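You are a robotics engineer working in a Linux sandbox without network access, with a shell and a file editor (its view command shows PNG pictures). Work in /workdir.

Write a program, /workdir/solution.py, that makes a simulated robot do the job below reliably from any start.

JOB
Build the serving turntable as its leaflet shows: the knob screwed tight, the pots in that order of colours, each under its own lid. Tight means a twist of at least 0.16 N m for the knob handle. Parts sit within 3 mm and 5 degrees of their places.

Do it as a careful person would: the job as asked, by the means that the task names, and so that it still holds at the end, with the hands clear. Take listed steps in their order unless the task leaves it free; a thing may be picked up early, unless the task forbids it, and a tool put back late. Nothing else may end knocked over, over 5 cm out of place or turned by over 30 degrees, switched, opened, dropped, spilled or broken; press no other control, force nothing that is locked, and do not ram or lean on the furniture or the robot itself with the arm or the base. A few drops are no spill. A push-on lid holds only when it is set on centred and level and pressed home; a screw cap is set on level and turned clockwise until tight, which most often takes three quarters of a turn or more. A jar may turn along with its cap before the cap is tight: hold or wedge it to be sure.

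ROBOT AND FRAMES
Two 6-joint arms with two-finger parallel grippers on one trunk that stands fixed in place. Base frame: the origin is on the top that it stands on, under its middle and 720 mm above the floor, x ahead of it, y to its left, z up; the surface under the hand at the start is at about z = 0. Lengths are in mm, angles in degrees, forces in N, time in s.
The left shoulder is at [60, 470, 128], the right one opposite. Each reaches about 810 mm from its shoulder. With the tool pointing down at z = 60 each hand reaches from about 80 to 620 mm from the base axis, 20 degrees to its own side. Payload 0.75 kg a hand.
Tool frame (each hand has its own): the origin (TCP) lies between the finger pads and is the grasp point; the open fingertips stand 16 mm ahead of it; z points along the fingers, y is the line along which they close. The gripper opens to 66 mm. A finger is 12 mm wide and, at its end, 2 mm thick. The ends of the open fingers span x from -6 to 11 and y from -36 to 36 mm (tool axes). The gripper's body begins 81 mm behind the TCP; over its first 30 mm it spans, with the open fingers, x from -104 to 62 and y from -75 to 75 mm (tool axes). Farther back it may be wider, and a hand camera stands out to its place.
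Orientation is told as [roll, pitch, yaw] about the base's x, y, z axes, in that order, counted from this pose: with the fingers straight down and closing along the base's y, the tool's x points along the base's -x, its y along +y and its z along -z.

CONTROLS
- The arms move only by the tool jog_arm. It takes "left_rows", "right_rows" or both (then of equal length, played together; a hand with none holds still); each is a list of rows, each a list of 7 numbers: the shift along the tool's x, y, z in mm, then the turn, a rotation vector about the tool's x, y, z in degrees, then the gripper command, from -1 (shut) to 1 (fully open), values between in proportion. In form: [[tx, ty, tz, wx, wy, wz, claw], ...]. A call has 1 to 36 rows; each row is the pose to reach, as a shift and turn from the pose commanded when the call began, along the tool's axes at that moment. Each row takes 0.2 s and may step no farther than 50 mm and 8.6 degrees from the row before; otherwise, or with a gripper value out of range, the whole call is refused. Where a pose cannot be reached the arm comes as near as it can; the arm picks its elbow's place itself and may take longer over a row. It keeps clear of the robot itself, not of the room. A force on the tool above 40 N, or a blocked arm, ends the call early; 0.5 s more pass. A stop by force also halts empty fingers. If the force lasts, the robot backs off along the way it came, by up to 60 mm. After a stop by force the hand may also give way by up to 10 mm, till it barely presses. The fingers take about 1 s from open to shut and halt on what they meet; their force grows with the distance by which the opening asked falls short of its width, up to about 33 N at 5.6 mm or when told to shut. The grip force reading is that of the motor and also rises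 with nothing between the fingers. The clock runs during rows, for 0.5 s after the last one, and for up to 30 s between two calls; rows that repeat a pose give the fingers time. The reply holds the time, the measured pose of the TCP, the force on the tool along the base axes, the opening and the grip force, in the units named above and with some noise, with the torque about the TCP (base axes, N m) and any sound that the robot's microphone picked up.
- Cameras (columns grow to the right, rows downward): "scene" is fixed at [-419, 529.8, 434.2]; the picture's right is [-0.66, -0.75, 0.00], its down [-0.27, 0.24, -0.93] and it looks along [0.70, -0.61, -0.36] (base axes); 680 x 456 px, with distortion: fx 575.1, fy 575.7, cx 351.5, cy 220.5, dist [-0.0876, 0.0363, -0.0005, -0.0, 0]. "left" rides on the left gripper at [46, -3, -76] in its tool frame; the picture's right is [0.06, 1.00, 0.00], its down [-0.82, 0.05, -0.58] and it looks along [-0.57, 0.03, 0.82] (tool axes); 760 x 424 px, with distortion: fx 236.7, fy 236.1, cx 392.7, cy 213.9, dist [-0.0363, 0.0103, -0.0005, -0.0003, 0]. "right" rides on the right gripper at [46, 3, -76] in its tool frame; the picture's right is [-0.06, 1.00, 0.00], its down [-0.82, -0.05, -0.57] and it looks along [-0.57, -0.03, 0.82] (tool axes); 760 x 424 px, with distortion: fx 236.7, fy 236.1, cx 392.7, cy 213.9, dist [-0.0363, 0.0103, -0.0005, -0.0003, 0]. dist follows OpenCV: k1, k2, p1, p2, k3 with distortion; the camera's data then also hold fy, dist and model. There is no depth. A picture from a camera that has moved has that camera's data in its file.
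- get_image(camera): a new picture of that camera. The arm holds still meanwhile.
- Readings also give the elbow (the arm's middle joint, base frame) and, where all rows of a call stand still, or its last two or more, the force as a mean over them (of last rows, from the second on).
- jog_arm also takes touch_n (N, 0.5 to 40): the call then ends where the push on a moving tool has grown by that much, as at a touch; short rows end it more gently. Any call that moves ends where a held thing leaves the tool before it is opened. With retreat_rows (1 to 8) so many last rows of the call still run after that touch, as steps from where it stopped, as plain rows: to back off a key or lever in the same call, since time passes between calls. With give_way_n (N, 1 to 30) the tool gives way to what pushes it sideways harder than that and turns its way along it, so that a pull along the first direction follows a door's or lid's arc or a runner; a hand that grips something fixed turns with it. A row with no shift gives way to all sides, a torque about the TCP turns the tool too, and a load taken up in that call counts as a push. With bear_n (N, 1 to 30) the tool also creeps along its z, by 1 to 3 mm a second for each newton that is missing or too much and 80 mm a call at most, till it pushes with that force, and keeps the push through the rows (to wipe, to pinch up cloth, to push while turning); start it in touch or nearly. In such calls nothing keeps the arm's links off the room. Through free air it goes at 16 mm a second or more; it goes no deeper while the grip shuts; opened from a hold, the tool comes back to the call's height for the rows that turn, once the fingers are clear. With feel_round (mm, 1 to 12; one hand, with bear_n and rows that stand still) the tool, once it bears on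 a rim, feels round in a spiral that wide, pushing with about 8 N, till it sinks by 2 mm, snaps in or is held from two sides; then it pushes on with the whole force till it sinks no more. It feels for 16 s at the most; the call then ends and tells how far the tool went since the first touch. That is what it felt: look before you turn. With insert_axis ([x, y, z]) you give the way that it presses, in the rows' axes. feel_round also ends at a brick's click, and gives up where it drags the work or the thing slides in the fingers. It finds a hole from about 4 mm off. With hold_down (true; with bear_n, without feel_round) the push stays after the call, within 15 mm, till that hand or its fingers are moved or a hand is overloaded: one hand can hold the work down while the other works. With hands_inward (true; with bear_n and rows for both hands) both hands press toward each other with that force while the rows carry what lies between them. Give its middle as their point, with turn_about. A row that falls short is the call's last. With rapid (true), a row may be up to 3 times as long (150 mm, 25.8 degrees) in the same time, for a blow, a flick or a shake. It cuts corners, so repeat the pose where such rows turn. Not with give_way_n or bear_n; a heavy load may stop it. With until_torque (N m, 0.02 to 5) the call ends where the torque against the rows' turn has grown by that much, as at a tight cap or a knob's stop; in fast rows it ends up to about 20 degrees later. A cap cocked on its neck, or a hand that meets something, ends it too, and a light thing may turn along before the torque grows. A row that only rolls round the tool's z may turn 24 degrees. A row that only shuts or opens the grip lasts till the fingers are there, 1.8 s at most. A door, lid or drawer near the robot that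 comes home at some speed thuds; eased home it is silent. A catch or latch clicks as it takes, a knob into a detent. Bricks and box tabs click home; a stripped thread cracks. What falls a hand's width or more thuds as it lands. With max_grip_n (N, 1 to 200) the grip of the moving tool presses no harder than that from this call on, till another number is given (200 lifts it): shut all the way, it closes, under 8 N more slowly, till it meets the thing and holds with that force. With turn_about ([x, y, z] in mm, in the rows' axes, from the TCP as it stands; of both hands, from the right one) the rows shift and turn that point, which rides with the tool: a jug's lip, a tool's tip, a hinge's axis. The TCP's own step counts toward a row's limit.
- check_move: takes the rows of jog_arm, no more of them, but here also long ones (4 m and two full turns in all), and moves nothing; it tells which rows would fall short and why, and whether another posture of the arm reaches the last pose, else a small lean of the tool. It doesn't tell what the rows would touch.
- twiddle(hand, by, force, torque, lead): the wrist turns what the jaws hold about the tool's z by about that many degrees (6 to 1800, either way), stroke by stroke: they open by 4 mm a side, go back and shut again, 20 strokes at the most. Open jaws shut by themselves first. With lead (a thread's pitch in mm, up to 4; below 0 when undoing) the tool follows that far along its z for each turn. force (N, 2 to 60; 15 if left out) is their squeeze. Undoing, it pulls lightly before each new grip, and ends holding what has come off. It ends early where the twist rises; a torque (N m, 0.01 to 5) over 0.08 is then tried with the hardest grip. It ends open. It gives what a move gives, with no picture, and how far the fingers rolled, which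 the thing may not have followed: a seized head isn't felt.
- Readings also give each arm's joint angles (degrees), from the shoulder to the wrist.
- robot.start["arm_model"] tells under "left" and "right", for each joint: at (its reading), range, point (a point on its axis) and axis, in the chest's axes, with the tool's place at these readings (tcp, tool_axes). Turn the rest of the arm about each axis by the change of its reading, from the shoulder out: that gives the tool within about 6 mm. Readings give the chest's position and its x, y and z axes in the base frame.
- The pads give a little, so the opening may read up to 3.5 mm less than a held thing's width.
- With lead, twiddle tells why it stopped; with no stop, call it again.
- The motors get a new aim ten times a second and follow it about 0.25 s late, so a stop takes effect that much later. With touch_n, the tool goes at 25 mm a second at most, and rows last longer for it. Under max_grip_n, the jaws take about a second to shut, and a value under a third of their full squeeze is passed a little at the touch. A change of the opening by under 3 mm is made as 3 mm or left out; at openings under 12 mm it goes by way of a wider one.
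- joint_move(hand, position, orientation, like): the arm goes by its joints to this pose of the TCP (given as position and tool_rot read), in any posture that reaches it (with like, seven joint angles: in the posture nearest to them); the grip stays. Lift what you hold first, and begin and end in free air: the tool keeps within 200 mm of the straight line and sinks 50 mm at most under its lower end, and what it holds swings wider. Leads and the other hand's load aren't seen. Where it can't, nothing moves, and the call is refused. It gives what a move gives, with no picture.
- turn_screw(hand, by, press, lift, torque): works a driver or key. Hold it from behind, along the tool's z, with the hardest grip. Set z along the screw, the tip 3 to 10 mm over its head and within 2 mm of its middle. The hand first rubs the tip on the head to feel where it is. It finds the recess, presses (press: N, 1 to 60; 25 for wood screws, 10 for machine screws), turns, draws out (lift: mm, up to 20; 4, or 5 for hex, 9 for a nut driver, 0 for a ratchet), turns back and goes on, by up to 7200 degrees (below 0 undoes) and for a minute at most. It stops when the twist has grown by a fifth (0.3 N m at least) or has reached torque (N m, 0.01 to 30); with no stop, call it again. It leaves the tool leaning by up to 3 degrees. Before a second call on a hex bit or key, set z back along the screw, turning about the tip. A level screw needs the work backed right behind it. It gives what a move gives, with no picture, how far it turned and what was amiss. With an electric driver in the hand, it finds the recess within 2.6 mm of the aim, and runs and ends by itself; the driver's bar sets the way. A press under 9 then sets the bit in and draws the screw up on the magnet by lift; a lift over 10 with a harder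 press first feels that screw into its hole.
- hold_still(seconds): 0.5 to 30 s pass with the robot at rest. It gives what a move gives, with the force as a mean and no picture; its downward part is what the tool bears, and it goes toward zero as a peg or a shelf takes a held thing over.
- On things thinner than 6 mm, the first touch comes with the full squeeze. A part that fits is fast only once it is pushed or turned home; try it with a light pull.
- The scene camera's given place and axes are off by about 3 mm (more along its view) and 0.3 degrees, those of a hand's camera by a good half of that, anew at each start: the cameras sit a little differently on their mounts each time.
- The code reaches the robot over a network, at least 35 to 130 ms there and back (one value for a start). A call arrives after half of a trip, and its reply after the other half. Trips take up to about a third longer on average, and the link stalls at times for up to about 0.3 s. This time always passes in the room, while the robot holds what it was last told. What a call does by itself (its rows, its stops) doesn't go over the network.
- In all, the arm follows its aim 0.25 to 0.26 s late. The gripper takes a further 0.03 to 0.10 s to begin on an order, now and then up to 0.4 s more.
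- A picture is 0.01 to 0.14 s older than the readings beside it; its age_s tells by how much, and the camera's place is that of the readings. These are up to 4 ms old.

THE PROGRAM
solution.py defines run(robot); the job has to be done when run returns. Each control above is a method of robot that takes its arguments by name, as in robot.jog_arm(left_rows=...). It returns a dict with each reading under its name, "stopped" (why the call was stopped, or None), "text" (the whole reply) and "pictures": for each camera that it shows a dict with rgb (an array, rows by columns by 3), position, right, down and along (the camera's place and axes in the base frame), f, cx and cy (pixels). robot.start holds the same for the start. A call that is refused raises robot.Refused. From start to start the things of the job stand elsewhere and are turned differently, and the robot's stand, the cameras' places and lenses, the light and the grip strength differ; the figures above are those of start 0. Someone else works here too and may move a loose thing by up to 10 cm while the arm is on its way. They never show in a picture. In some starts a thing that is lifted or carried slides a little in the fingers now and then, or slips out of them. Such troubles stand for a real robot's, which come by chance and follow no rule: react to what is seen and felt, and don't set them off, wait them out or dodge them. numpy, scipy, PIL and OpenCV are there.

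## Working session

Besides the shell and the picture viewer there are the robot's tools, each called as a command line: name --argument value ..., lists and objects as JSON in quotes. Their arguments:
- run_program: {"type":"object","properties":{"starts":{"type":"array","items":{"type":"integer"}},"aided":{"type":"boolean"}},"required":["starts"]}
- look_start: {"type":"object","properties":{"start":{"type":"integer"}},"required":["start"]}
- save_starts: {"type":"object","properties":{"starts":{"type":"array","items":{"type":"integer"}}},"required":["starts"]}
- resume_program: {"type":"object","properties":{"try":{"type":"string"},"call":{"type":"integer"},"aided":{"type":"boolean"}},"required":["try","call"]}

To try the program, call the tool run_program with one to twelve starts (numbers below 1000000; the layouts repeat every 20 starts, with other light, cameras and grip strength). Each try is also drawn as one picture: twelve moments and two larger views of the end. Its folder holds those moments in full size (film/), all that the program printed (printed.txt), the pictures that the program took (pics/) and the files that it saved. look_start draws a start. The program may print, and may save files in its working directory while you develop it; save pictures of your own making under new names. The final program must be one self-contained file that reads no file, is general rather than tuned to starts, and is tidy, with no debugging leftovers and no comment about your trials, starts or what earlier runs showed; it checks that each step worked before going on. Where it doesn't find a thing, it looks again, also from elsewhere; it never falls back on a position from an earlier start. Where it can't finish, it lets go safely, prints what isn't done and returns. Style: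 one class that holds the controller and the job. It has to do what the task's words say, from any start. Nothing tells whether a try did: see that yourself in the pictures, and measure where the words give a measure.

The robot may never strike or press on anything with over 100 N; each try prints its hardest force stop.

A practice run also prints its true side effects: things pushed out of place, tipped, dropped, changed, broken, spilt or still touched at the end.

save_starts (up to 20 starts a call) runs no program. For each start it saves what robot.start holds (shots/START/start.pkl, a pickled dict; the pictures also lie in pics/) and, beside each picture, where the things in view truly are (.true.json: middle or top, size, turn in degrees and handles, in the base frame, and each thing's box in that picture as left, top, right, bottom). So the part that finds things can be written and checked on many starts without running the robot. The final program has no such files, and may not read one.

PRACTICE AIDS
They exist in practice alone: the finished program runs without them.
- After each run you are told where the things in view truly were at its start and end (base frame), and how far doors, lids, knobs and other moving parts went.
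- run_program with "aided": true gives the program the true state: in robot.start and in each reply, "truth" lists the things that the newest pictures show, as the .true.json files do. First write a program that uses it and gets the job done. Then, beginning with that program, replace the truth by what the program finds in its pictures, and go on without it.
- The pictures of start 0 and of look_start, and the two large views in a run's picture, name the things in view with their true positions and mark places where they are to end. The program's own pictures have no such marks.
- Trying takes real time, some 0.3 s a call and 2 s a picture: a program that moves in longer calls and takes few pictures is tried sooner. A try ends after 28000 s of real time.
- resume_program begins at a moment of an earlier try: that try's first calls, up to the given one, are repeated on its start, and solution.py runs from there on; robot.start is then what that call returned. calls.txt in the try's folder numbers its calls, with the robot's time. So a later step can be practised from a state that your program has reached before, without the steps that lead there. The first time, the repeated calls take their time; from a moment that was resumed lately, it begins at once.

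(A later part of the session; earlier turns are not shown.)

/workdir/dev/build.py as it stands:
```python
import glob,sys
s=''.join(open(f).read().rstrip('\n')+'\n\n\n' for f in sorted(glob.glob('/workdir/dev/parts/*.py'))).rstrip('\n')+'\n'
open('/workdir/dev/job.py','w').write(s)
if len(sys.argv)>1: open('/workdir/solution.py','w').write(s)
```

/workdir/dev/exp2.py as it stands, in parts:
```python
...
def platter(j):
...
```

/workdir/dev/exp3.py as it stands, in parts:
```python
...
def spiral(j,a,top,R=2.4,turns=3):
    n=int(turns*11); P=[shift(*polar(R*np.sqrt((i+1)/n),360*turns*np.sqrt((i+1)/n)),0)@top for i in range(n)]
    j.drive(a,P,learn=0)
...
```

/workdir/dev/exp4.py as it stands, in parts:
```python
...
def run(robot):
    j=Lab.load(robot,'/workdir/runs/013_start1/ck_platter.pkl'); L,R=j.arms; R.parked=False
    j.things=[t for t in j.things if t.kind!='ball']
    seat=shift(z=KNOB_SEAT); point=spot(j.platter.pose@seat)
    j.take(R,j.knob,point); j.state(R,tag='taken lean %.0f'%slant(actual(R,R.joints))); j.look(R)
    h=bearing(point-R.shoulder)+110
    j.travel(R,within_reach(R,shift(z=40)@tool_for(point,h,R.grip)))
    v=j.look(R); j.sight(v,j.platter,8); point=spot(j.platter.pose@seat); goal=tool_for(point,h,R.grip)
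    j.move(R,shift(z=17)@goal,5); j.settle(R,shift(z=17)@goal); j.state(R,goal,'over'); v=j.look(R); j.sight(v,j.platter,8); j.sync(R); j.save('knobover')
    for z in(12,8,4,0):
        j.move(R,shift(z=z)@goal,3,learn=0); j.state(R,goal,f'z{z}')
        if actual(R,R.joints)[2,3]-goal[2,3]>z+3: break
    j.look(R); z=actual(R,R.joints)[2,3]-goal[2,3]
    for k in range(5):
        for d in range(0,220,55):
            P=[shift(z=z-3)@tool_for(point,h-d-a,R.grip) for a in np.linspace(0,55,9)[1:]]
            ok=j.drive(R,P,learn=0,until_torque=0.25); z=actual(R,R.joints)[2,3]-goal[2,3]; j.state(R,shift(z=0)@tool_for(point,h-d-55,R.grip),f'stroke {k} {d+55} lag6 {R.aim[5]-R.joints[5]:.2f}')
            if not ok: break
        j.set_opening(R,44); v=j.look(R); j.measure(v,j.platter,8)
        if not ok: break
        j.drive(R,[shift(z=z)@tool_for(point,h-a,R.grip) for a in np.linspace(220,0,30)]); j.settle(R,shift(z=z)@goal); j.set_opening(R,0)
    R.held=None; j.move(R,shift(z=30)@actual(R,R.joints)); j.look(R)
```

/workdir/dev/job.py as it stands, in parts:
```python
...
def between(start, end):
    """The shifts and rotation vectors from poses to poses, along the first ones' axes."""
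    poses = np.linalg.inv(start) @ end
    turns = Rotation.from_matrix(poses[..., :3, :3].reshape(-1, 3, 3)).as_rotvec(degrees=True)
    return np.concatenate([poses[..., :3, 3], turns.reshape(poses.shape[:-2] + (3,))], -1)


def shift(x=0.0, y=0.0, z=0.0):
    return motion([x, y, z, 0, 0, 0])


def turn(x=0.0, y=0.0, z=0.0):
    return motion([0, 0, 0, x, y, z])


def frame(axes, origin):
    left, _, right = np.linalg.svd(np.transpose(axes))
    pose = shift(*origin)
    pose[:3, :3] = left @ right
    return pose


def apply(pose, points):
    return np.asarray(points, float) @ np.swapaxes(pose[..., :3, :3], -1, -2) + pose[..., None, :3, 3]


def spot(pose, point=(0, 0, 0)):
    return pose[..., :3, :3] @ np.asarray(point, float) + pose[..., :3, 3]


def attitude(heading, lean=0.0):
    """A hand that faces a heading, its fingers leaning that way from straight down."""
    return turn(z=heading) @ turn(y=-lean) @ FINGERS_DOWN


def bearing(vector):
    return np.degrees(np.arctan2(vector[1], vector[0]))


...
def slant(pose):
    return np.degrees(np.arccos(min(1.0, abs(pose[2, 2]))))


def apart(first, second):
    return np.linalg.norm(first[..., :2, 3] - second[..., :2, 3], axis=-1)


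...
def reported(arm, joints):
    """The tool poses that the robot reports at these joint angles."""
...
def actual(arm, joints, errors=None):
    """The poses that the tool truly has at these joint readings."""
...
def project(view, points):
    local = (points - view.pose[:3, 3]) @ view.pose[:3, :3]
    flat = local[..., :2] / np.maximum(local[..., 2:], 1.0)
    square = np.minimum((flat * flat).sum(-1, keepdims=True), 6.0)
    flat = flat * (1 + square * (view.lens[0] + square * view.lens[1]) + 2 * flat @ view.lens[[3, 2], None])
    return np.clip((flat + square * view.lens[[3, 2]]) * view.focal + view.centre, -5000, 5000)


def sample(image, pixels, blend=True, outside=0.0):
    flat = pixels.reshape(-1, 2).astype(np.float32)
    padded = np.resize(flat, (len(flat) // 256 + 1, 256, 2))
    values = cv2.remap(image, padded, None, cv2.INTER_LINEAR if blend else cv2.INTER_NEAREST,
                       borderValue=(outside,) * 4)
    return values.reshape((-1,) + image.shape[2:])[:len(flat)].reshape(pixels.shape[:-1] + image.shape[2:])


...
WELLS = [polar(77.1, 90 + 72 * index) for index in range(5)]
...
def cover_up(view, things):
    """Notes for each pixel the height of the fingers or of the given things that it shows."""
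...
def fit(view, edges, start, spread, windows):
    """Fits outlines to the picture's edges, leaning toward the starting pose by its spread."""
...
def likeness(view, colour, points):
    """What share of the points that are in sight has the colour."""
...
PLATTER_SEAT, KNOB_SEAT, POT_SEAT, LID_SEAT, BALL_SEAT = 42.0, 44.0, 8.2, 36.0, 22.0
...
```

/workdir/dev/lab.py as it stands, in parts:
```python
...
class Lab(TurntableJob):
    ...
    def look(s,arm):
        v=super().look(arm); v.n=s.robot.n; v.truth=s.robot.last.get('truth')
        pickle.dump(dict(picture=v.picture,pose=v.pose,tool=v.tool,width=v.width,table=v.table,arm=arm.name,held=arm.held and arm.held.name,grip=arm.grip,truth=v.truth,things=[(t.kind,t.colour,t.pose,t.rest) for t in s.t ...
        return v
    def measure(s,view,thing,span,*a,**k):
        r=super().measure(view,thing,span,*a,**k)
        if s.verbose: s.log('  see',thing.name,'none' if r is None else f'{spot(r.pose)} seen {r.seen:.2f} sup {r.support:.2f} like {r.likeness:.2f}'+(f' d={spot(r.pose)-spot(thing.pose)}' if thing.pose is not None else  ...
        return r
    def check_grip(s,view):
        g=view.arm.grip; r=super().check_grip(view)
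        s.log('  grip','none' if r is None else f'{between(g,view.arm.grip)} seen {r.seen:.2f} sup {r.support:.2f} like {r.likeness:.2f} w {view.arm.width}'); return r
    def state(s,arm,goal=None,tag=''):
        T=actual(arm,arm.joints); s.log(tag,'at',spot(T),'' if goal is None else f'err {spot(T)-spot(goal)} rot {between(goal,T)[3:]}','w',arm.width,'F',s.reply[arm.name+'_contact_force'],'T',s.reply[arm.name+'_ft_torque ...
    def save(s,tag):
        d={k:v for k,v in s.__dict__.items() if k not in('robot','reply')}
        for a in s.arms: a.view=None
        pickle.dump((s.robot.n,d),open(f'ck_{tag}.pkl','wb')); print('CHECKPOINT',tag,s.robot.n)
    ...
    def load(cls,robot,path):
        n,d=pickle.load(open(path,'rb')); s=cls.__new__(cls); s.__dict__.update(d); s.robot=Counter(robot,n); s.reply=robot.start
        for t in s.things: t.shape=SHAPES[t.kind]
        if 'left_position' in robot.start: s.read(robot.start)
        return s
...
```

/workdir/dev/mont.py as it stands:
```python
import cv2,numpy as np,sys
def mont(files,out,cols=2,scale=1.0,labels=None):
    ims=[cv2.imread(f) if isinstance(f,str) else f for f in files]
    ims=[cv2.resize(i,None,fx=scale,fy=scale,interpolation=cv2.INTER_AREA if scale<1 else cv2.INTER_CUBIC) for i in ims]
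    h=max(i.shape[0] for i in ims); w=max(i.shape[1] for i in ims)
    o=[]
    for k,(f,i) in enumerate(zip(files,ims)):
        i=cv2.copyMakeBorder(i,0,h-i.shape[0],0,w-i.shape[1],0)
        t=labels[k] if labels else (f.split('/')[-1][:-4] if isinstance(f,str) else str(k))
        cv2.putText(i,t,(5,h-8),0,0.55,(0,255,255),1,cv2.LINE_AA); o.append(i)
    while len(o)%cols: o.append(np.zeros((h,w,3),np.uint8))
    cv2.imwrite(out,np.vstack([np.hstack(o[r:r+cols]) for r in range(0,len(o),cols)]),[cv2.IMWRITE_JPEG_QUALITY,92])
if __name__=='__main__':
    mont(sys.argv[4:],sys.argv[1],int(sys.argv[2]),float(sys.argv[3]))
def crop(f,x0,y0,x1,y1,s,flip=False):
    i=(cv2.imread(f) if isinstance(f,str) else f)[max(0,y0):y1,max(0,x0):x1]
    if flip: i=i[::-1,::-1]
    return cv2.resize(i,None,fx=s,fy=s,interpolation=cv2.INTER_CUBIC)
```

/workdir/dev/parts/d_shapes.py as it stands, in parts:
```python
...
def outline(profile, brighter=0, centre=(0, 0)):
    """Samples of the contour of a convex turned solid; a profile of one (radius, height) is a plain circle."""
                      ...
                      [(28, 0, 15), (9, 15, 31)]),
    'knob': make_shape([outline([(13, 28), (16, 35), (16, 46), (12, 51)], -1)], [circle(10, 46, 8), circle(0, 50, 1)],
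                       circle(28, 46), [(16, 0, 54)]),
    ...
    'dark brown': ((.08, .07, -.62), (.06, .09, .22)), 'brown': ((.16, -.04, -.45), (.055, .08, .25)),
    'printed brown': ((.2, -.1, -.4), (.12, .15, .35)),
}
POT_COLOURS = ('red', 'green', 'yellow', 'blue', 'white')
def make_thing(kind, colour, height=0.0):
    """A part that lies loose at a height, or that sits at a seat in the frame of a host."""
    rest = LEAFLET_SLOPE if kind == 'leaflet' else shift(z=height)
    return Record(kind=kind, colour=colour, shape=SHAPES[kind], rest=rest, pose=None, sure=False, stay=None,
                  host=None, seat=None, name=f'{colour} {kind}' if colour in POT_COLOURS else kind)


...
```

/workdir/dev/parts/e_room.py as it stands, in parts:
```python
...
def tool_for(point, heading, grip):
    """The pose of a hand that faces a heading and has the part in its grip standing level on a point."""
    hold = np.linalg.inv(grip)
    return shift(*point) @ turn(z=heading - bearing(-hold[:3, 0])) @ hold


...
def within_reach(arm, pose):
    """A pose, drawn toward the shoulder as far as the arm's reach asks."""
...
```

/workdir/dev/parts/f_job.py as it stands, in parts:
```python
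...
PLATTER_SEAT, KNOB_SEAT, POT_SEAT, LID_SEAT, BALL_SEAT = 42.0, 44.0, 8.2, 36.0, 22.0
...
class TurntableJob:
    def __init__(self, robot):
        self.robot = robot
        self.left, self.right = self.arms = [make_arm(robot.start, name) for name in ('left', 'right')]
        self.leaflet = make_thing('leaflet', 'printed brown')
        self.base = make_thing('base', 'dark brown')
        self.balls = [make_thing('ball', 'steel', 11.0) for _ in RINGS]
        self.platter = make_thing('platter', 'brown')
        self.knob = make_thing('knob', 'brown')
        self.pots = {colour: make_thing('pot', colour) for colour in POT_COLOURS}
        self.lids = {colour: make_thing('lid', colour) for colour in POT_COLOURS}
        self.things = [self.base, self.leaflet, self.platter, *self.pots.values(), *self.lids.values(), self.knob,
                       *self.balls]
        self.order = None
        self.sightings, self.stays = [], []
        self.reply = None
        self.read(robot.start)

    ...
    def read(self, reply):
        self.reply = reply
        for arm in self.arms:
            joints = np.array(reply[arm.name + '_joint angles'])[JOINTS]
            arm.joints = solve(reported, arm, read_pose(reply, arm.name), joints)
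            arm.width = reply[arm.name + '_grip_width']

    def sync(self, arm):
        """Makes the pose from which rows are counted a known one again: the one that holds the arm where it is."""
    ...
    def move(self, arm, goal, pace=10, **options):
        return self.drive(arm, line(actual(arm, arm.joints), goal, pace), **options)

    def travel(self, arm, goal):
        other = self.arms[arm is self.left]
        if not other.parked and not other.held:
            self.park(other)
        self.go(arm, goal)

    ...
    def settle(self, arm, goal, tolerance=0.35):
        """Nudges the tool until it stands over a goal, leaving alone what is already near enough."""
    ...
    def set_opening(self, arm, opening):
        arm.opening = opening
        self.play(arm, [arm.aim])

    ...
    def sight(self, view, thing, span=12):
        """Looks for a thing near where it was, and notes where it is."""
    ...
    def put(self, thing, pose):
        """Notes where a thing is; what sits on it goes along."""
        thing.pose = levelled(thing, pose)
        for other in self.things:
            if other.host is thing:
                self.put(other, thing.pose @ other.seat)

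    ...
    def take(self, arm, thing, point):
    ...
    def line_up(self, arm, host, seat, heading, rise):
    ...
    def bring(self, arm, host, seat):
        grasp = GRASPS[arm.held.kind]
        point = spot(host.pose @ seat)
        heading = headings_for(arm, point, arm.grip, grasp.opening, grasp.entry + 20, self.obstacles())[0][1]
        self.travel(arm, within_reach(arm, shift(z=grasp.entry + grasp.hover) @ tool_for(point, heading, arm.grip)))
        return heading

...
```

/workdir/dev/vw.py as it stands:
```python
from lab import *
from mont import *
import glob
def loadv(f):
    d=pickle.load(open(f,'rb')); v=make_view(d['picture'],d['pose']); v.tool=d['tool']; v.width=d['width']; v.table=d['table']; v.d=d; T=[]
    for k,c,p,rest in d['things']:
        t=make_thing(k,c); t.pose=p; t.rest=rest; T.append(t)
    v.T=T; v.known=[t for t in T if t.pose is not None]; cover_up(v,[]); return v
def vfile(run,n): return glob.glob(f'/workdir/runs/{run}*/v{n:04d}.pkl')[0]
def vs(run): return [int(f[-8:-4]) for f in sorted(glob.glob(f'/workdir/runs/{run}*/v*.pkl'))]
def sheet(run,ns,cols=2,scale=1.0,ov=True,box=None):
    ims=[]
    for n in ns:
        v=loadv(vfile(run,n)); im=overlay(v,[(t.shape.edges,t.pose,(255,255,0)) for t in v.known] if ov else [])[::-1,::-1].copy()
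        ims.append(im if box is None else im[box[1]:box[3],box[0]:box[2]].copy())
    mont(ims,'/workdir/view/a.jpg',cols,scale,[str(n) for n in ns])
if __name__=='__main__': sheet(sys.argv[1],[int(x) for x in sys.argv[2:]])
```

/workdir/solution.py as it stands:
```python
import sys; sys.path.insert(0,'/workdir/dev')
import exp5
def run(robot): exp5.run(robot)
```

View /workdir/view/a.jpg

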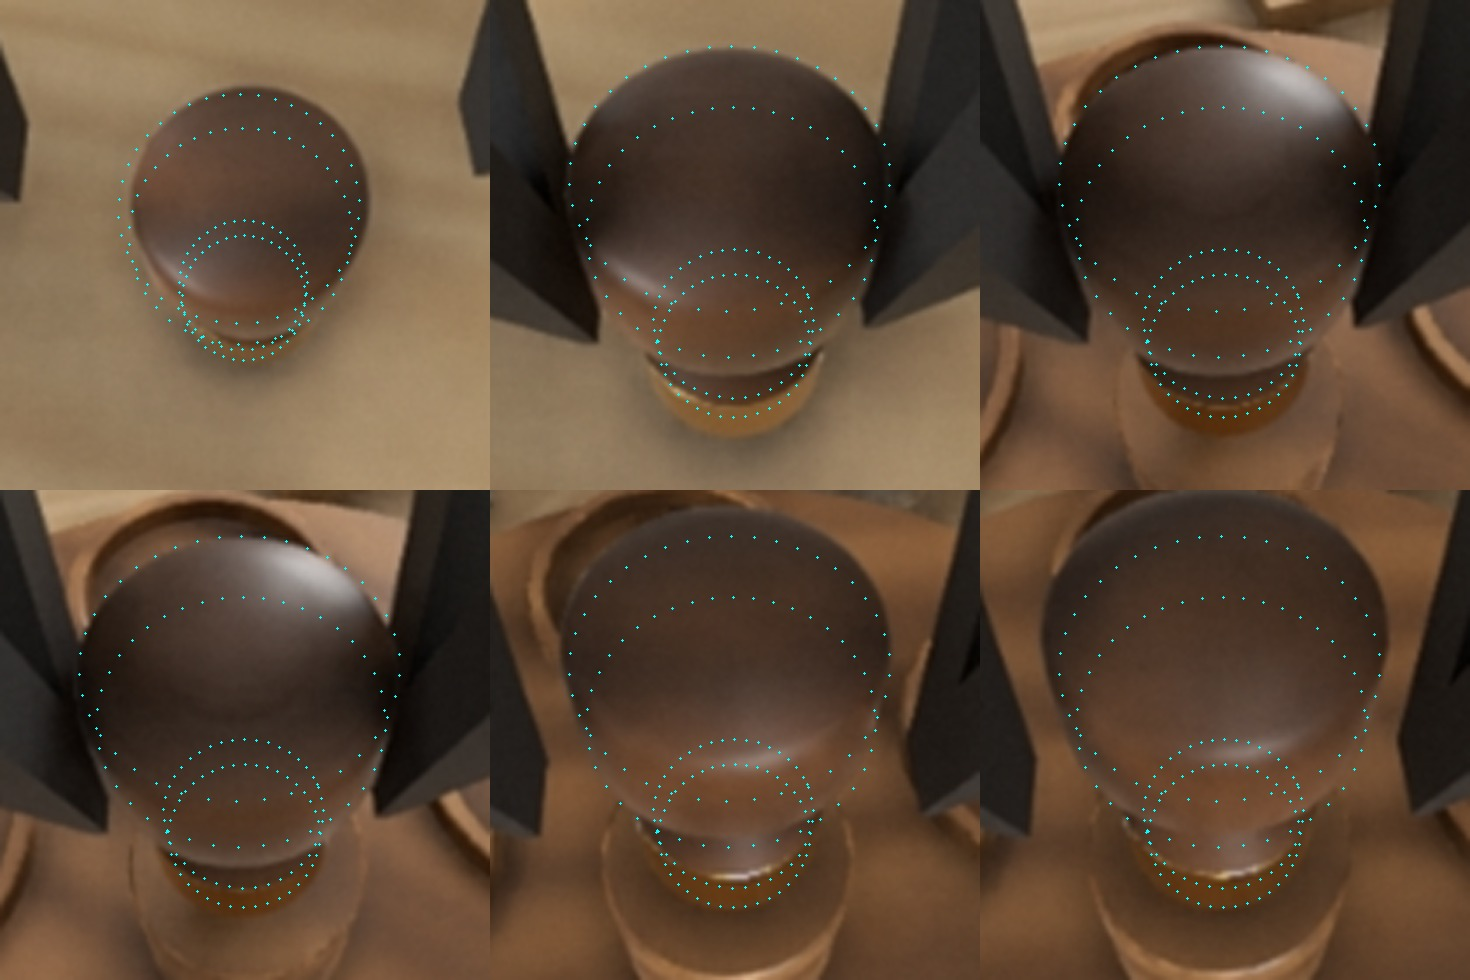

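View /workdir/view/knob.png

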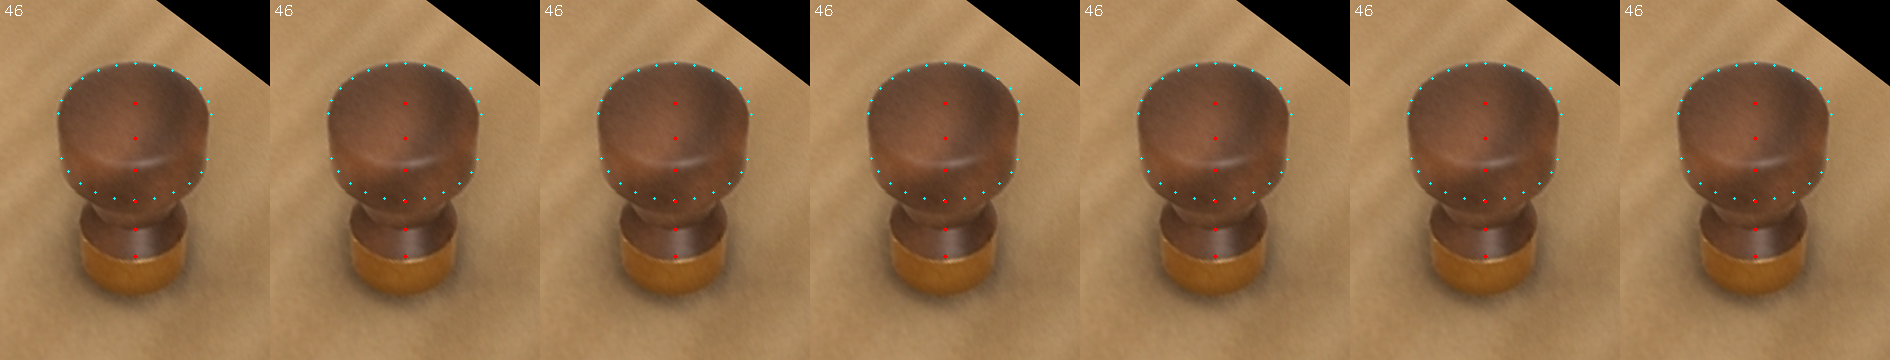

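```bash
cd /workdir/dev; ls ../shots/1 ../shots/1/pics; python - <<'E'
import json,glob,numpy as np
for s in range(20):
    T={}
    for f in glob.glob(f'/workdir/shots/{s}/**/*true.json',recursive=True):
        d=json.load(open(f)); d=d if isinstance(d,list) else d.get('things',d)
        for t in d: T[(t['name'],tuple(np.round(t.get('middle',t.get('top')),-1)))]=t
    b=[t for (n,_),t in T.items() if 'turntable base' in n]
    if not b: print(s,'none'); continue
    p=np.array(b[0].get('middle'))[:2]
    pots=[round(np.hypot(t['middle'][0]-60,t['middle'][1]+470)) for (n,_),t in T.items() if n=='relish pot']
    print(s,p,round(np.hypot(*(p-(60,-470)))),round(np.hypot(*(p-(60,470)))),sorted(pots))
E
```

```text
../shots/1:
pics
start.pkl

../shots/1/pics:
000_left.json
000_left.png
000_left.true.json
000_right.json
000_right.png
000_right.true.json
000_scene.json
000_scene.png
000_scene.true.jsonTraceback (most recent call last):
  File "<stdin>", line 6, in <module>
    return _wrapfunc(a, 'round', decimals=decimals, out=out)
    return _wrapit(obj, method, *args, **kwds)
    result = getattr(arr, method)(*args, **kwds)
TypeError: unsupported operand type(s) for /: 'NoneType' and 'float'
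```

```bash
cd /workdir/dev; head -c 700 ../shots/1/pics/000_scene.true.json; echo; cat tab.py | head -20
```

```text
{"time_s": 0.0, "things": [{"name": "turntable base", "centre": [343.0, -9.0, 50.0], "size": [200.0, 200.0, 99.0], "yaw": -100.0, "tilt": 0, "foot_top_z": [0.0, 99.0], "box": [290, 227, 398, 299]}, {"name": "steel ball", "centre": [153.0, 276.0, 21.0], "size": [20.0, 20.0, 20.0], "yaw": -84.0, "tilt": 0, "foot_top_z": [11.0, 31.0], "box": [310, 355, 326, 371]}, {"name": "steel ball", "centre": [159.0, 225.0, 21.0], "size": [20.0, 20.0, 20.0], "yaw": -84.0, "tilt": 0, "foot_top_z": [11.0, 31.0], "box": [332, 338, 347, 354]}, {"name": "steel ball", "centre": [164.0, 173.0, 21.0], "size": [20.0, 20.0, 20.0], "yaw": -84.0, "tilt": 0, "foot_top_z": [11.0, 31.0], "box": [353, 324, 367, 338]}, {"na
import json,pickle
for s in range(20):
    t=json.load(open(f'shots/{s}/pics/000_scene.true.json'))['things']
    st=pickle.load(open(f'shots/{s}/start.pkl','rb'))
    print('---',s,'L',st['left_position'],'R',st['right_position'],'scene',st['pictures']['scene']['position'], st['pictures']['scene']['rgb'].shape, st['pictures']['left']['rgb'].shape,st['pictures']['left']['f'], st['chest position'])
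    d={}
    for x in t: d.setdefault(x['name'],[]).append(x)
    for n,l in d.items():
        print('  ',n,l[0]['size'],l[0]['foot_top_z'],[(int(x['centre'][0]),int(x['centre'][1])) for x in l], l[0]['yaw'], [k for k in l[0] if k not in('name','centre','size','yaw','tilt','foot_top_z','box')])
```

```bash
cd /workdir/dev; python - <<'E'
import json,glob,numpy as np
for s in range(20):
    T={}
    for f in glob.glob(f'/workdir/shots/{s}/pics/*true.json'):
        for t in json.load(open(f))['things']: T[(t['name'],tuple(t['centre']))]=t
    g=lambda name:[t['centre'] for (n,_),t in T.items() if name in n]
    p=np.array(g('turntable base')[0][:2]); R=lambda c: round(np.hypot(c[0]-60,c[1]+470))
    print(s,p,R(p),round(np.hypot(*(p-(60,470)))),'pots',sorted(R(c) for c in g('relish pot')),'lids',sorted(R(c) for c in g('pot lid')),'knob',[R(c) for c in g('knob')])
E
```

```text
0 [356. -89.] 482 633 pots [299, 392, 468, 534] lids [151, 219, 236, 303] knob []
1 [343.  -9.] 541 556 pots [393, 420, 456, 489, 578] lids [140, 267, 339, 362] knob []
2 [317. -62.] 482 591 pots [345, 373, 420, 479, 508] lids [184, 199, 291, 294, 356] knob []
3 [351. -13.] 542 564 pots [396, 456, 528, 596] lids [153, 202, 262, 384] knob []
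4 [341. -70.] 489 609 pots [349, 416, 480, 497] lids [154, 277, 328, 358] knob []
5 [322.  10.] 547 529 pots [381, 458, 496, 602] lids [173, 233, 325, 353] knob []
6 [331. -21.] 524 561 pots [376, 416, 455, 508, 526] lids [157, 190, 238, 335] knob []
7 [345.   4.] 553 546 pots [395, 450, 506, 569] lids [136, 205, 312, 429] knob []
8 [305.  -5.] 526 534 pots [392, 459, 546, 619] lids [185, 244, 250, 337] knob []
9 [275. -95.] 432 605 pots [328, 409, 448, 491] lids [138, 152, 231, 233] knob []
10 [345.  -5.] 545 554 pots [394, 404, 446, 493, 568] lids [197, 317, 336] knob []
11 [369.  -4.] 559 566 pots [376, 447, 489, 563] lids [146, 204, 249, 360] knob []
12 [350. -75.] 490 617 pots [332, 412, 503, 505] lids [151, 180, 224, 239] knob []
13 [327.  -3.] 538 543 pots [390, 392, 460, 508, 524] lids [189, 275, 339, 403] knob []
14 [350.   2.] 554 551 pots [383, 386, 438, 502, 516] lids [208, 314, 402] knob []
15 [322.   6.] 543 533 pots [372, 463, 474, 513] lids [160, 249, 254, 328] knob []
16 [361.   9.] 566 551 pots [400, 454, 485, 541] lids [184, 213, 321, 419] knob []
17 [285. -87.] 444 601 pots [326, 403, 465, 522] lids [155, 193, 233, 283] knob []
18 [340.  -5.] 543 551 pots [386, 394, 462, 467, 552] lids [224, 274, 378] knob []
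19 [367.  16.] 575 548 pots [428, 470, 514, 524] lids [158, 238, 330, 359] knob []
```

```bash
cd /workdir/dev; python - <<'E'
import re
p='parts/d_shapes.py'; s=open(p).read()
s=s.replace("""    'printed brown': ((.2, -.1, -.4), (.12, .15, .35)),
""","""    'walnut': ((.09, .07, -.68), (.06, .09, .28)), 'printed brown': ((.2, -.1, -.4), (.12, .15, .35)),
""")
s=s.replace("outline([(13, 28), (16, 35), (16, 46), (12, 51)], -1)","outline([(12.5, 29), (15, 35), (15.8, 46), (12, 51)], -1)")
open(p,'w').write(s)
p='parts/f_job.py'; s=open(p).read()
s=s.replace("make_thing('knob', 'brown')","make_thing('knob', 'walnut')")
open(p,'w').write(s)
E
python build.py
cat > exp6.py <<'E'
from lab import *
from exp3 import spiral
def roll(j,a,angle,step,**o):
    n=int(np.ceil(abs(angle)/step)); A=np.r_[np.linspace(0,angle,n+1)[1:],angle]
    sg=np.sign(between(reported(a,a.aim),reported(a,a.aim+[0,0,0,0,0,1]))[5])
    j.read(j.robot.jog_arm(**{a.name+'_rows':[[0,0,0,0,0,x,2*a.opening/66-1] for x in A]},**o)); a.aim=a.aim+[0,0,0,0,0,sg*angle]
    if j.reply['stopped']:
        print('   ',j.reply['text'][:420].replace('\n',' | ')); j.state(a,tag='   stopped j6 %.1f'%a.joints[5]); j.sync(a); return False
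    return True
def run(robot):
    j=Lab.load(robot,'/workdir/runs/013_start1/ck_platter.pkl'); L,R=j.arms; R.parked=False
    j.things=[t for t in j.things if t.kind!='ball']; j.knob.colour='walnut'
    seat=shift(z=KNOB_SEAT); point=spot(j.platter.pose@seat)
    j.take(R,j.knob,point); j.state(R,tag='taken lean %.0f'%slant(actual(R,R.joints))); j.check_grip(j.look(R))
    h=bearing(point-R.shoulder)+150
    j.travel(R,within_reach(R,shift(z=32)@tool_for(point,h,R.grip))); print('joints',R.joints)
    goal=j.line_up(R,j.platter,seat,h,17); j.state(R,goal,'over')
    rise=lambda: actual(R,R.joints)[2,3]-goal[2,3]
    j.move(R,shift(z=8)@goal,3,learn=0); j.state(R,goal,'down')
    spiral(j,R,shift(z=8)@goal); j.state(R,goal,'spiral')
    j.move(R,shift(z=-3)@actual(R,R.joints),3,learn=0); j.state(R,goal,'press')
    for k in range(12):
        t=j.reply['clock']; ok=roll(j,R,300,12,until_torque=0.12); j.state(R,goal,f'stroke {k} j6 {R.joints[5]:.1f} lag {R.aim[5]-R.joints[5]:.2f}')
        if not ok: break
        j.set_opening(R,44); roll(j,R,-300,22); v=j.look(R); j.sight(v,j.platter,8); j.measure(v,j.knob,5,(3,3,6,.5,.5,5),j.platter.pose@shift(z=49))
        T=actual(R,R.joints); g=shift(*(spot(j.platter.pose@seat)+(0,0,46)-spot(T)))@T
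        j.move(R,shift(z=2)@g); j.move(R,g); j.settle(R,g,0.5); j.set_opening(R,0); j.move(R,shift(z=-3)@actual(R,R.joints),learn=0)
        if k==4: j.sync(R); j.save('knobmid')
    for k in range(14):
        roll(j,R,3,1.5); j.state(R,goal,f'  more j6 {R.joints[5]:.1f} lag {R.aim[5]-R.joints[5]:.2f}')
        if abs(j.reply['right_ft_torque'][2])>0.4: break
    j.set_opening(R,52); R.held=None; j.knob.host,j.knob.seat=j.platter,seat; j.put(j.platter,j.platter.pose); j.move(R,shift(z=35)@actual(R,R.joints)); j.look(R); j.sync(R); j.save('knob')
E
echo "import sys; sys.path.insert(0,'/workdir/dev')
import exp6
def run(robot): exp6.run(robot)" > ../solution.py
```

```text
(no output)
```

resume_program --try "013_start1" --call 352

```text
start 1: the program ran to its end; ended at 758 s after 107 calls; force stops 0; side effects: none; picture: runs/016_start1/film.png
truly, at the start (base frame, mm): turntable base middle [343.0, -9.0, 50.0], turned -100.0 degrees; steel ball middle [153.0, 276.0, 21.0], turned -84.0 degrees; steel ball middle [159.0, 225.0, 21.0], turned -84.0 degrees; steel ball middle [164.0, 173.0, 21.0], turned -84.0 degrees; steel ball middle [170.0, 121.0, 21.0], turned -84.0 degrees; steel ball middle [176.0, 70.0, 21.0], turned -84.0 degrees; platter middle [358.0, 283.0, 22.0], turned -97.0 degrees; relish pot middle [410.0, -177.0, 21.0], turned -81.0 degrees; pot lid middle [153.0, -366.0, 16.0], turned -86.0 degrees; relish pot middle [536.0, -142.0, 21.0], turned -73.0 degrees; pot lid middle [154.0, -120.0, 16.0], turned -97.0 degrees; relish pot middle [323.0, -178.0, 21.0], turned -81.0 degrees; pot lid middle [375.0, -346.0, 16.0], turned -98.0 degrees; relish pot middle [504.0, -266.0, 21.0], turned -91.0 degrees; pot lid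 middle [177.0, -230.0, 16.0], turned -60.0 degrees; relish pot middle [421.0, -255.0, 21.0], turned -95.0 degrees
truly, at the end (base frame, mm): turntable base middle [344.0, -8.0, 50.0], turned -104.0 degrees; platter middle [344.0, -8.0, 64.0], turned -138.0 degrees; relish pot middle [410.0, -177.0, 21.0], turned -81.0 degrees; pot lid middle [153.0, -366.0, 16.0], turned -86.0 degrees; relish pot middle [536.0, -142.0, 21.0], turned -73.0 degrees; pot lid middle [154.0, -120.0, 16.0], turned -97.0 degrees; relish pot middle [323.0, -178.0, 21.0], turned -81.0 degrees; pot lid middle [375.0, -346.0, 16.0], turned -98.0 degrees; relish pot middle [504.0, -266.0, 21.0], turned -91.0 degrees; pot lid middle [177.0, -230.0, 16.0], turned -60.0 degrees; relish pot middle [421.0, -255.0, 21.0], turned -95.0 degrees; pot lid middle [321.0, -260.0, 16.0], turned -79.0 degrees; knob handle middle [344.0, -8.0, 114.0], turned 123.0 degrees; rosette middle [280.0, 530.0, 8.0], turned -90.0 degrees; rosette middle [220.0, 530.0, 8.0], turned -90.0 degrees; rosette middle [340.0, 530.0, 8.0], turned -90.0 degrees
 -14.8  91. ] seen 1.00 sup 0.83 like 0.65 d=[2.2 1.1 4.5]
CHECKPOINT knobmid 425
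[426|712s] stroke 5 j6 151.2 lag 0.44 at [344.5 -14.6 131.9] err [ 1.6 -1.   9.5] rot [  0.4  -2.5 -58.2] w 30.7 F [3.2, 3.5, 2.5] T [-0.26, 0.11, 0.05]
[429|716s]   see platter [344.5 -14.6  41.8] seen 0.47 sup 0.75 like 0.57 d=[ 0.4 -0.4 -0.2]
[429|716s]   see knob [344.6 -15.3  89.9] seen 1.00 sup 0.79 like 0.56 d=[ 0.4 -0.7 -5. ]
[435|729s] stroke 6 j6 151.6 lag 0.39 at [344.5 -15.  132.6] err [ 1.7 -1.4 10.2] rot [  0.4  -1.3 -57.8] w 30.7 F [2.6, 6.1, -0.5] T [-0.23, -0.02, 0.06]
[438|734s]   see platter [345.  -14.4  42.5] seen 0.48 sup 0.77 like 0.55 d=[0.5 0.2 0.5]
[438|734s]   see knob [345.1 -15.1  89.7] seen 1.00 sup 0.83 like 0.58 d=[ 0.4  1.  -4.7]
  [448] jog_arm STOP stopped in row 7 (right hand): the torque grew by the amount asked; the commanded pose is now the measured one
    clock: 746.4 | left_position: [265.5, 405.3, 227.4] | left_tool_rot: [3.7, 0.6, -8.9] | left_contact_force: [-0.2, -1.4, 1.1] | left_ft_torque: [0.12, 0.07, 0.03] | left_grip_width: 59.5 | left_finger_force: 0.1 | left_joint angles: [20.8, -26.4, 0.0, 115.8, -3.5, 92.0, 11.7] | left_elbow: [-14.9, 497.9, 423.2] | right_position: [341.1, -8.1, 136.0] | right_tool_rot: [-5.2, -2.1, 143.3] | right_contact_force: [2.1, 3.4, 3.7] | right_ft_torq
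[448|746s]    stopped j6 -85.3 at [346.4 -16.8 132.3]  w 30.7 F [2.1, 3.4, 3.7] T [-0.12, 0.08, -0.27]
[449|747s] stroke 7 j6 -85.3 lag 0.12 at [346.5 -16.8 132.3] err [ 3.7 -3.2  9.9] rot [-0.  -0.5 65.5] w 30.7 F [3.7, 7.3, 4.4] T [-0.16, 0.2, 0.01]
[450|748s]   more j6 -83.4 lag 1.22 at [346.4 -16.9 132.3] err [ 3.6 -3.3  9.9] rot [ 0.  -0.5 67.4] w 30.7 F [1.1, 0.0, 0.7] T [0.04, 0.0, 0.32]
[451|750s]   more j6 -80.7 lag 1.43 at [346.4 -17.  132.3] err [ 3.6 -3.4  9.9] rot [ 0.1 -0.6 70.2] w 30.7 F [1.9, 0.7, 2.0] T [0.08, -0.08, 0.35]
[452|751s]   more j6 -77.4 lag 1.20 at [346.4 -17.1 132.2] err [ 3.6 -3.5  9.8] rot [-0.1 -0.5 73.4] w 30.4 F [-0.9, -0.9, 0.3] T [0.06, -0.08, 0.32]
[453|752s]   more j6 -74.7 lag 1.42 at [346.3 -17.1 132.2] err [ 3.5 -3.5  9.8] rot [-0.1 -0.6 76.2] w 30.4 F [1.0, -0.9, -0.1] T [0.04, -0.03, 0.3]
[454|753s]   more j6 -72.0 lag 1.81 at [346.3 -17.2 132.2] err [ 3.5 -3.6  9.8] rot [-0.1 -0.6 78.8] w 30.4 F [-1.2, -0.4, -0.2] T [0.08, -0.12, 0.39]
[455|754s]   more j6 -69.0 lag 1.77 at [345.9 -17.3 132.3] err [ 3.1 -3.7  9.9] rot [-0.1 -0.6 81.8] w 30.7 F [-3.6, -4.9, 0.2] T [0.12, -0.09, 0.42]
CHECKPOINT knob 459
```

```bash
cd /workdir; head -32 runs/016_start1/printed.txt | cut -c1-190
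```

```text
[355|573s]   see knob [ 510.1 -363.9    0.1] seen 1.00 sup 0.83 like 0.73 d=[ 1.4 -1.1  0.1]
[364|584s] taken lean 1 at [ 507.6 -365.6   50.6]  w 29.1 F [0.1, 0.4, -3.9] T [0.05, -0.17, -0.03]
[365|584s]   grip [ 1.1  0.4  3.9 -0.2 -2.6 -0. ] seen 0.62 sup 0.80 like 0.68 w 29.1
joints [  58.8   37.3   47.6    1.1   91.6 -150.1]
[368|596s]   grip [ 1.1  0.7  0.3  1.2 -1.7  0. ] seen 0.62 sup 0.80 like 0.51 w 29.1
[368|596s]   see platter [343.1 -14.   41.6] seen 0.44 sup 0.81 like 0.60 d=[-0.3  2.2 -0.4]
[371|600s] over at [343.  -13.2 139. ] err [ 0.2  0.4 16.6] rot [ 0.1 -0.2  0. ] w 29.1 F [6.6, 9.6, 1.7] T [-0.14, 0.13, 0.04]
[372|601s] down at [341.9 -13.5 137.7] err [-0.9  0.2 15.2] rot [0.5 0.6 0. ] w 29.1 F [6.2, 9.7, 3.7] T [-0.15, 0.1, 0.02]
[373|609s] spiral at [343.1 -14.7 132.2] err [ 0.2 -1.1  9.8] rot [-0.   0.1 -0.1] w 28.9 F [-6.7, -9.7, -0.4] T [0.35, -0.04, -0.02]
[374|610s] press at [343.1 -14.6 132.1] err [ 0.3 -1.   9.7] rot [ 0.3  0.5 -0.1] w 28.9 F [1.7, 3.5, 15.0] T [-0.35, 0.07, 0.0]
[375|618s] stroke 0 j6 149.0 lag 0.68 at [343.1 -14.2 127.3] err [ 0.2 -0.6  4.9] rot [ -0.1   0.4 -60.9] w 27.6 F [-2.5, -1.4, 0.4] T [-0.11, -0.36, 0.05]
[378|622s]   see platter [342.8 -14.8  41.6] seen 0.46 sup 0.78 like 0.56 d=[-0.3 -0.8 -0.4]
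[378|622s]   see knob [343.2 -14.5  95.1] seen 0.88 sup 0.85 like 0.57 d=[-0.5  1.7  6.9]
[383|634s] stroke 1 j6 149.4 lag 0.53 at [343.1 -14.6 127.6] err [ 0.3 -0.9  5.2] rot [ -0.2  -0.1 -60.5] w 28.1 F [0.1, 1.5, 1.5] T [-0.05, -0.39, 0.03]
[386|639s]   see platter [342.8 -14.6  41.5] seen 0.48 sup 0.75 like 0.56 d=[ 0.   0.3 -0.5]
[386|639s]   see knob [342.8 -14.4  93.5] seen 1.00 sup 0.72 like 0.61 d=[2.6 1.1 5.3]
[393|653s] stroke 2 j6 149.9 lag 0.52 at [343.2 -18.  130.5] err [ 0.4 -4.4  8.1] rot [  0.3  -0.2 -59.6] w 28.6 F [5.3, 8.0, -0.6] T [-0.3, 0.12, 0.03]
[396|658s]   see platter [344.4 -14.5  41.9] seen 0.47 sup 0.78 like 0.52 d=[ 1.6  0.1 -0.1]
[396|658s]   see knob [344.4 -15.1  93.1] seen 0.96 sup 0.86 like 0.58 d=[ 1.   2.3 -4.1]
[404|673s] stroke 3 j6 150.0 lag 0.62 at [344.5 -14.8 126.6] err [ 1.7 -1.2  4.2] rot [  0.5  -0.6 -59.4] w 28.6 F [-0.5, -0.7, 0.8] T [-0.17, -0.2, 0.08]
[407|677s]   see platter [344.  -14.5  41.6] seen 0.46 sup 0.75 like 0.58 d=[-0.4  0.  -0.4]
[407|677s]   see knob [344.3 -15.1  91.5] seen 0.92 sup 0.86 like 0.60 d=[-0.6  1.6  4.1]
[412|691s] stroke 4 j6 150.5 lag 0.54 at [344.6 -14.9 125. ] err [ 1.7 -1.3  2.6] rot [  0.1  -1.2 -59.1] w 28.3 F [1.3, 3.5, 6.7] T [-0.22, -0.13, 0.07]
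[415|695s]   see platter [344.1 -14.2  41.8] seen 0.48 sup 0.76 like 0.53 d=[ 0.1  0.3 -0.2]
[415|695s]   see knob [344.6 -14.8  91. ] seen 1.00 sup 0.83 like 0.65 d=[2.2 1.1 4.5]
CHECKPOINT knobmid 425
[426|712s] stroke 5 j6 151.2 lag 0.44 at [344.5 -14.6 131.9] err [ 1.6 -1.   9.5] rot [  0.4  -2.5 -58.2] w 30.7 F [3.2, 3.5, 2.5] T [-0.26, 0.11, 0.05]
[429|716s]   see platter [344.5 -14.6  41.8] seen 0.47 sup 0.75 like 0.57 d=[ 0.4 -0.4 -0.2]
[429|716s]   see knob [344.6 -15.3  89.9] seen 1.00 sup 0.79 like 0.56 d=[ 0.4 -0.7 -5. ]
[435|729s] stroke 6 j6 151.6 lag 0.39 at [344.5 -15.  132.6] err [ 1.7 -1.4 10.2] rot [  0.4  -1.3 -57.8] w 30.7 F [2.6, 6.1, -0.5] T [-0.23, -0.02, 0.06]
[438|734s]   see platter [345.  -14.4  42.5] seen 0.48 sup 0.77 like 0.55 d=[0.5 0.2 0.5]
[438|734s]   see knob [345.1 -15.1  89.7] seen 1.00 sup 0.83 like 0.58 d=[ 0.4  1.  -4.7]
```

```bash
cd /workdir/dev; cat > exp7.py <<'E'
from lab import *
from exp6 import roll
def run(robot):
    j=Lab.load(robot,'/workdir/runs/016_start1/ck_knob.pkl'); L,R=j.arms
    v=j.look(R); j.sight(v,j.platter,8); j.measure(v,j.knob,5,(3,3,6,.5,.5,5))
    T=actual(R,R.joints); g=shift(*j.platter.pose[:2,3],139)@frame(np.eye(3),(0,0,0))@attitude(bearing(-T[:3,0]))
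    j.move(R,g); j.settle(R,g,0.5); j.set_opening(R,0); j.state(R,g,'gripped')
    def series(step,n,lim=9):
        out=[]
        for k in range(n):
            roll(j,R,step,2); out.append(f"{R.joints[5]:.1f}:{j.reply['right_ft_torque'][2]:.2f}/{R.aim[5]-R.joints[5]:.2f}")
            if abs(j.reply['right_ft_torque'][2])>lim: break
        print(' '.join(out)); j.state(R,g)
    series(-1.5,10); series(-5,4); series(3,16); series(6,10,0.9)
    j.set_opening(R,52); v=j.look(R); j.measure(v,j.knob,5,(3,3,6,.5,.5,5))
E
sed -i 's/exp6/exp7/g' ../solution.py
```

```text
(no output)
```

resume_program --try "016_start1" --call 459

```text
start 1: the program ran to its end; ended at 814 s after 47 calls; force stops 0; side effects: none; picture: runs/017_start1/film.png
truly, at the start (base frame, mm): turntable base middle [343.0, -9.0, 50.0], turned -100.0 degrees; steel ball middle [153.0, 276.0, 21.0], turned -84.0 degrees; steel ball middle [159.0, 225.0, 21.0], turned -84.0 degrees; steel ball middle [164.0, 173.0, 21.0], turned -84.0 degrees; steel ball middle [170.0, 121.0, 21.0], turned -84.0 degrees; steel ball middle [176.0, 70.0, 21.0], turned -84.0 degrees; platter middle [358.0, 283.0, 22.0], turned -97.0 degrees; relish pot middle [410.0, -177.0, 21.0], turned -81.0 degrees; pot lid middle [153.0, -366.0, 16.0], turned -86.0 degrees; relish pot middle [536.0, -142.0, 21.0], turned -73.0 degrees; pot lid middle [154.0, -120.0, 16.0], turned -97.0 degrees; relish pot middle [323.0, -178.0, 21.0], turned -81.0 degrees; pot lid middle [375.0, -346.0, 16.0], turned -98.0 degrees; relish pot middle [504.0, -266.0, 21.0], turned -91.0 degrees; pot lid middle [177.0, -230.0, 16.0], turned -60.0 degrees; relish pot middle [421.0, -255.0, 21.0], turned -95.0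 degrees
truly, at the end (base frame, mm): turntable base middle [344.0, -8.0, 50.0], turned -105.0 degrees; platter middle [344.0, -8.0, 64.0], turned -138.0 degrees; relish pot middle [410.0, -177.0, 21.0], turned -81.0 degrees; pot lid middle [153.0, -366.0, 16.0], turned -86.0 degrees; relish pot middle [536.0, -142.0, 21.0], turned -73.0 degrees; pot lid middle [154.0, -120.0, 16.0], turned -97.0 degrees; relish pot middle [323.0, -178.0, 21.0], turned -81.0 degrees; pot lid middle [375.0, -346.0, 16.0], turned -98.0 degrees; relish pot middle [504.0, -266.0, 21.0], turned -91.0 degrees; pot lid middle [177.0, -230.0, 16.0], turned -60.0 degrees; relish pot middle [421.0, -255.0, 21.0], turned -95.0 degrees; pot lid middle [321.0, -260.0, 16.0], turned -79.0 degrees; knob handle middle [344.0, -8.0, 114.0], turned 122.0 degrees; rosette middle [280.0, 530.0, 8.0], turned -90.0 degrees; rosette middle [220.0, 530.0, 8.0], turned -90.0 degrees; rosette middle [340.0, 530.0, 8.0], turned -90.0 degrees
[460|758s]   see platter [344.9 -14.1  41.5] seen 0.70 sup 0.77 like 0.66 d=[-0.1  0.2 -0.5]
[460|758s]   see knob none
[464|764s] gripped at [344.9 -14.3 138. ] err [ 0.  -0.1 -1. ] rot [-0.2  0.1  0.2] w 30.7 F [1.8, 0.3, 2.3] T [-0.09, 0.09, 0.05]
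-67.3:-0.32/-1.14 -69.0:-0.31/-0.98 -70.3:-0.20/-1.17 -71.9:-0.28/-1.10 -73.0:-0.30/-1.43 -74.8:-0.32/-1.17 -75.8:-0.32/-1.69 -77.5:-0.33/-1.50 -79.1:-0.34/-1.41 -80.5:-0.34/-1.42
[474|774s]  at [344.2 -13.3 138.1] err [-0.8  0.9 -0.9] rot [ -0.6   0.2 -13.4] w 30.4 F [0.3, 1.6, 8.4] T [-0.15, 0.0, -0.34]
-85.5:-0.32/-1.46 -90.9:-0.27/-1.06 -96.1:-0.21/-0.86 -101.5:-0.11/-0.47
[478|779s]  at [343.6 -13.9 138.1] err [-1.4  0.3 -0.9] rot [ -0.8   0.  -34.3] w 30.4 F [-2.8, -4.3, 2.2] T [0.21, -0.07, -0.11]
-99.6:0.10/0.62 -96.7:0.12/0.74 -93.7:0.19/0.72 -90.8:0.23/0.84 -88.2:0.26/1.23 -85.3:0.30/1.32 -82.3:0.29/1.34 -79.5:0.31/1.54 -76.2:0.32/1.23 -73.4:0.35/1.43 -70.7:0.37/1.74 -67.4:0.42/1.46 -64.5:0.34/1.54 -61.4:0.31/1.46 -58.1:0.24/1.12 -55.3:0.33/1.33
[494|799s]  at [343.8 -11.4 137.7] err [-1.2  2.8 -1.3] rot [-0.4  0.  11.8] w 30.4 F [2.6, 3.1, 4.1] T [-0.14, 0.07, 0.33]
-49.3:0.29/1.32 -43.2:0.26/1.18 -37.3:0.31/1.32 -31.6:0.38/1.60 -25.3:0.30/1.32 -19.2:0.36/1.24 -13.5:0.36/1.51 -7.4:0.33/1.41 -1.4:0.37/1.43 4.6:0.36/1.40
[504|813s]  at [346.4 -13.2 137.7] err [ 1.4  1.  -1.3] rot [ 0.1  0.5 71.9] w 30.7 F [3.5, 2.4, 1.2] T [0.01, 0.03, 0.36]
[506|814s]   see knob none
```

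```bash
cd /workdir/dev; cat > k2.py <<'E'
from vw import *
import job
for n in (460,506):
    v=loadv(vfile('017',n)); k=[t for t in v.T if t.kind=='knob'][0]; print(spot(k.pose),k.colour,k.pose[:3,2])
    cover_up(v,[t for t in v.known if t is not k])
    print(likeness(v,k.colour,apply(k.pose,k.shape.skin)),likeness(v,k.colour,apply(k.pose,k.shape.around)),(sample(v.shades,project(v,apply(k.pose,k.shape.skin)))-v.table).mean(0).round(2).tolist())
    r=fit(v,k.shape.edges,k.pose,(3,3,6,.5,.5,5),(5,3,2,2)); print(spot(r.pose),r.seen,r.support)
sheet('017',[460,506])
E
python k2.py
```

```text
[345.  -14.4   0. ] walnut [0. 0. 1.]
0.0 0.0 [0.1599999964237213, -0.09000000357627869, -0.8799999952316284]
[345.  -14.4   0. ] 0.0 0.0
[344.9 -14.1   0. ] walnut [0. 0. 1.]
0.0 0.0 [0.20999999344348907, -0.20999999344348907, -0.8399999737739563]
[344.9 -14.1   0. ] 0.0 0.0
```

View /workdir/view/a.jpg

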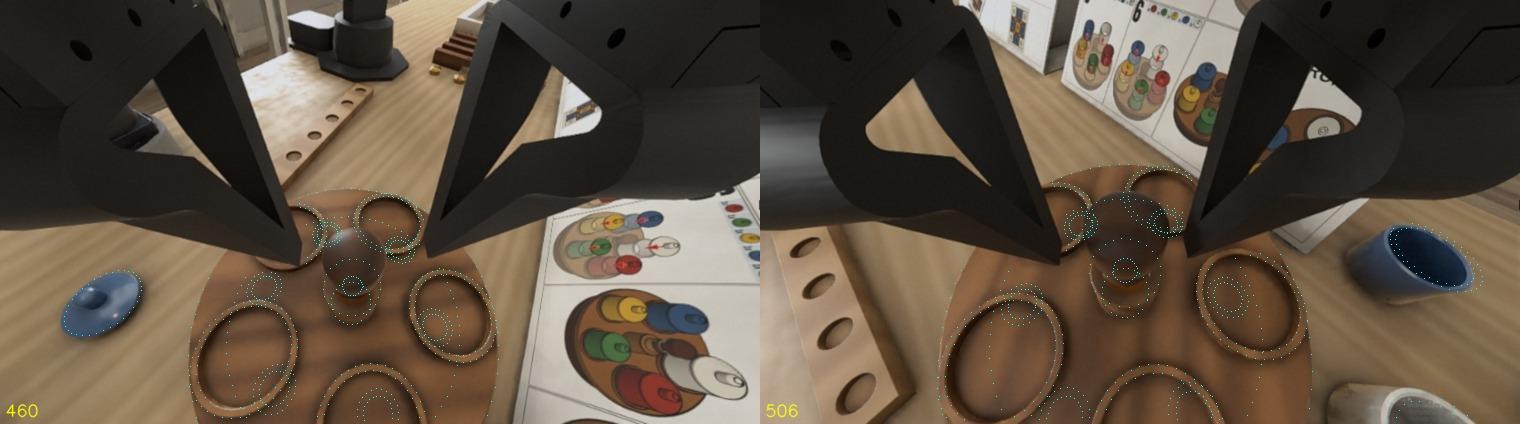

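```bash
cd /workdir/dev; cat > exp8.py <<'E'
from lab import *
from exp3 import spiral
def run(robot):
    j=Lab.load(robot,'/workdir/runs/016_start1/ck_knob.pkl'); L,R=j.arms
    j.knob.rest=shift(z=87); j.put(j.platter,j.platter.pose); j.sight(j.look(R),j.platter)
    seats=[shift(*w,POT_SEAT) for w in WELLS]; k=int(np.argmin([apart(j.platter.pose@s,shift(*R.shoulder)) for s in seats])); seat=seats[k]
    pot=j.pots[j.order[k]]; print(k,pot.name)
    j.take(R,pot,spot(j.platter.pose@seat)); j.state(R,tag='taken lean %.0f'%slant(actual(R,R.joints))); j.check_grip(j.look(R))
    h=j.bring(R,j.platter,seat); print('heading',h-bearing(spot(j.platter.pose)-spot(j.platter.pose@seat)))
    goal=j.line_up(R,j.platter,seat,h,14); j.state(R,goal,'over'); j.sync(R); j.save('potover')
    j.verbose=False
    for off in [(0,0),(0,0),(2,0),(-2,0),(0,2),(0,-2),(3.5,0),(0,3.5)]:
        v=j.look(R); j.check_grip(v); j.sight(v,j.platter,6); yaw=bearing(j.platter.pose[:3,0]); goal=tool_for(spot(j.platter.pose@seat),h,R.grip)
        g=shift(*(turn(z=h)[:2,:2]@off))@goal; rise=lambda: actual(R,R.joints)[2,3]-goal[2,3]
        j.settle(R,shift(z=13)@g); j.move(R,shift(z=4)@g,3,learn=0); j.state(R,goal,f'off {off} yaw {yaw:.1f}')
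        if rise()>7: spiral(j,R,shift(z=6)@g); j.state(R,goal,'   spiral')
        j.move(R,shift(z=17)@goal,4); j.move(R,shift(z=14)@goal,4)
E
sed -i 's/exp7/exp8/g' ../solution.py
```

```text
(no output)
```

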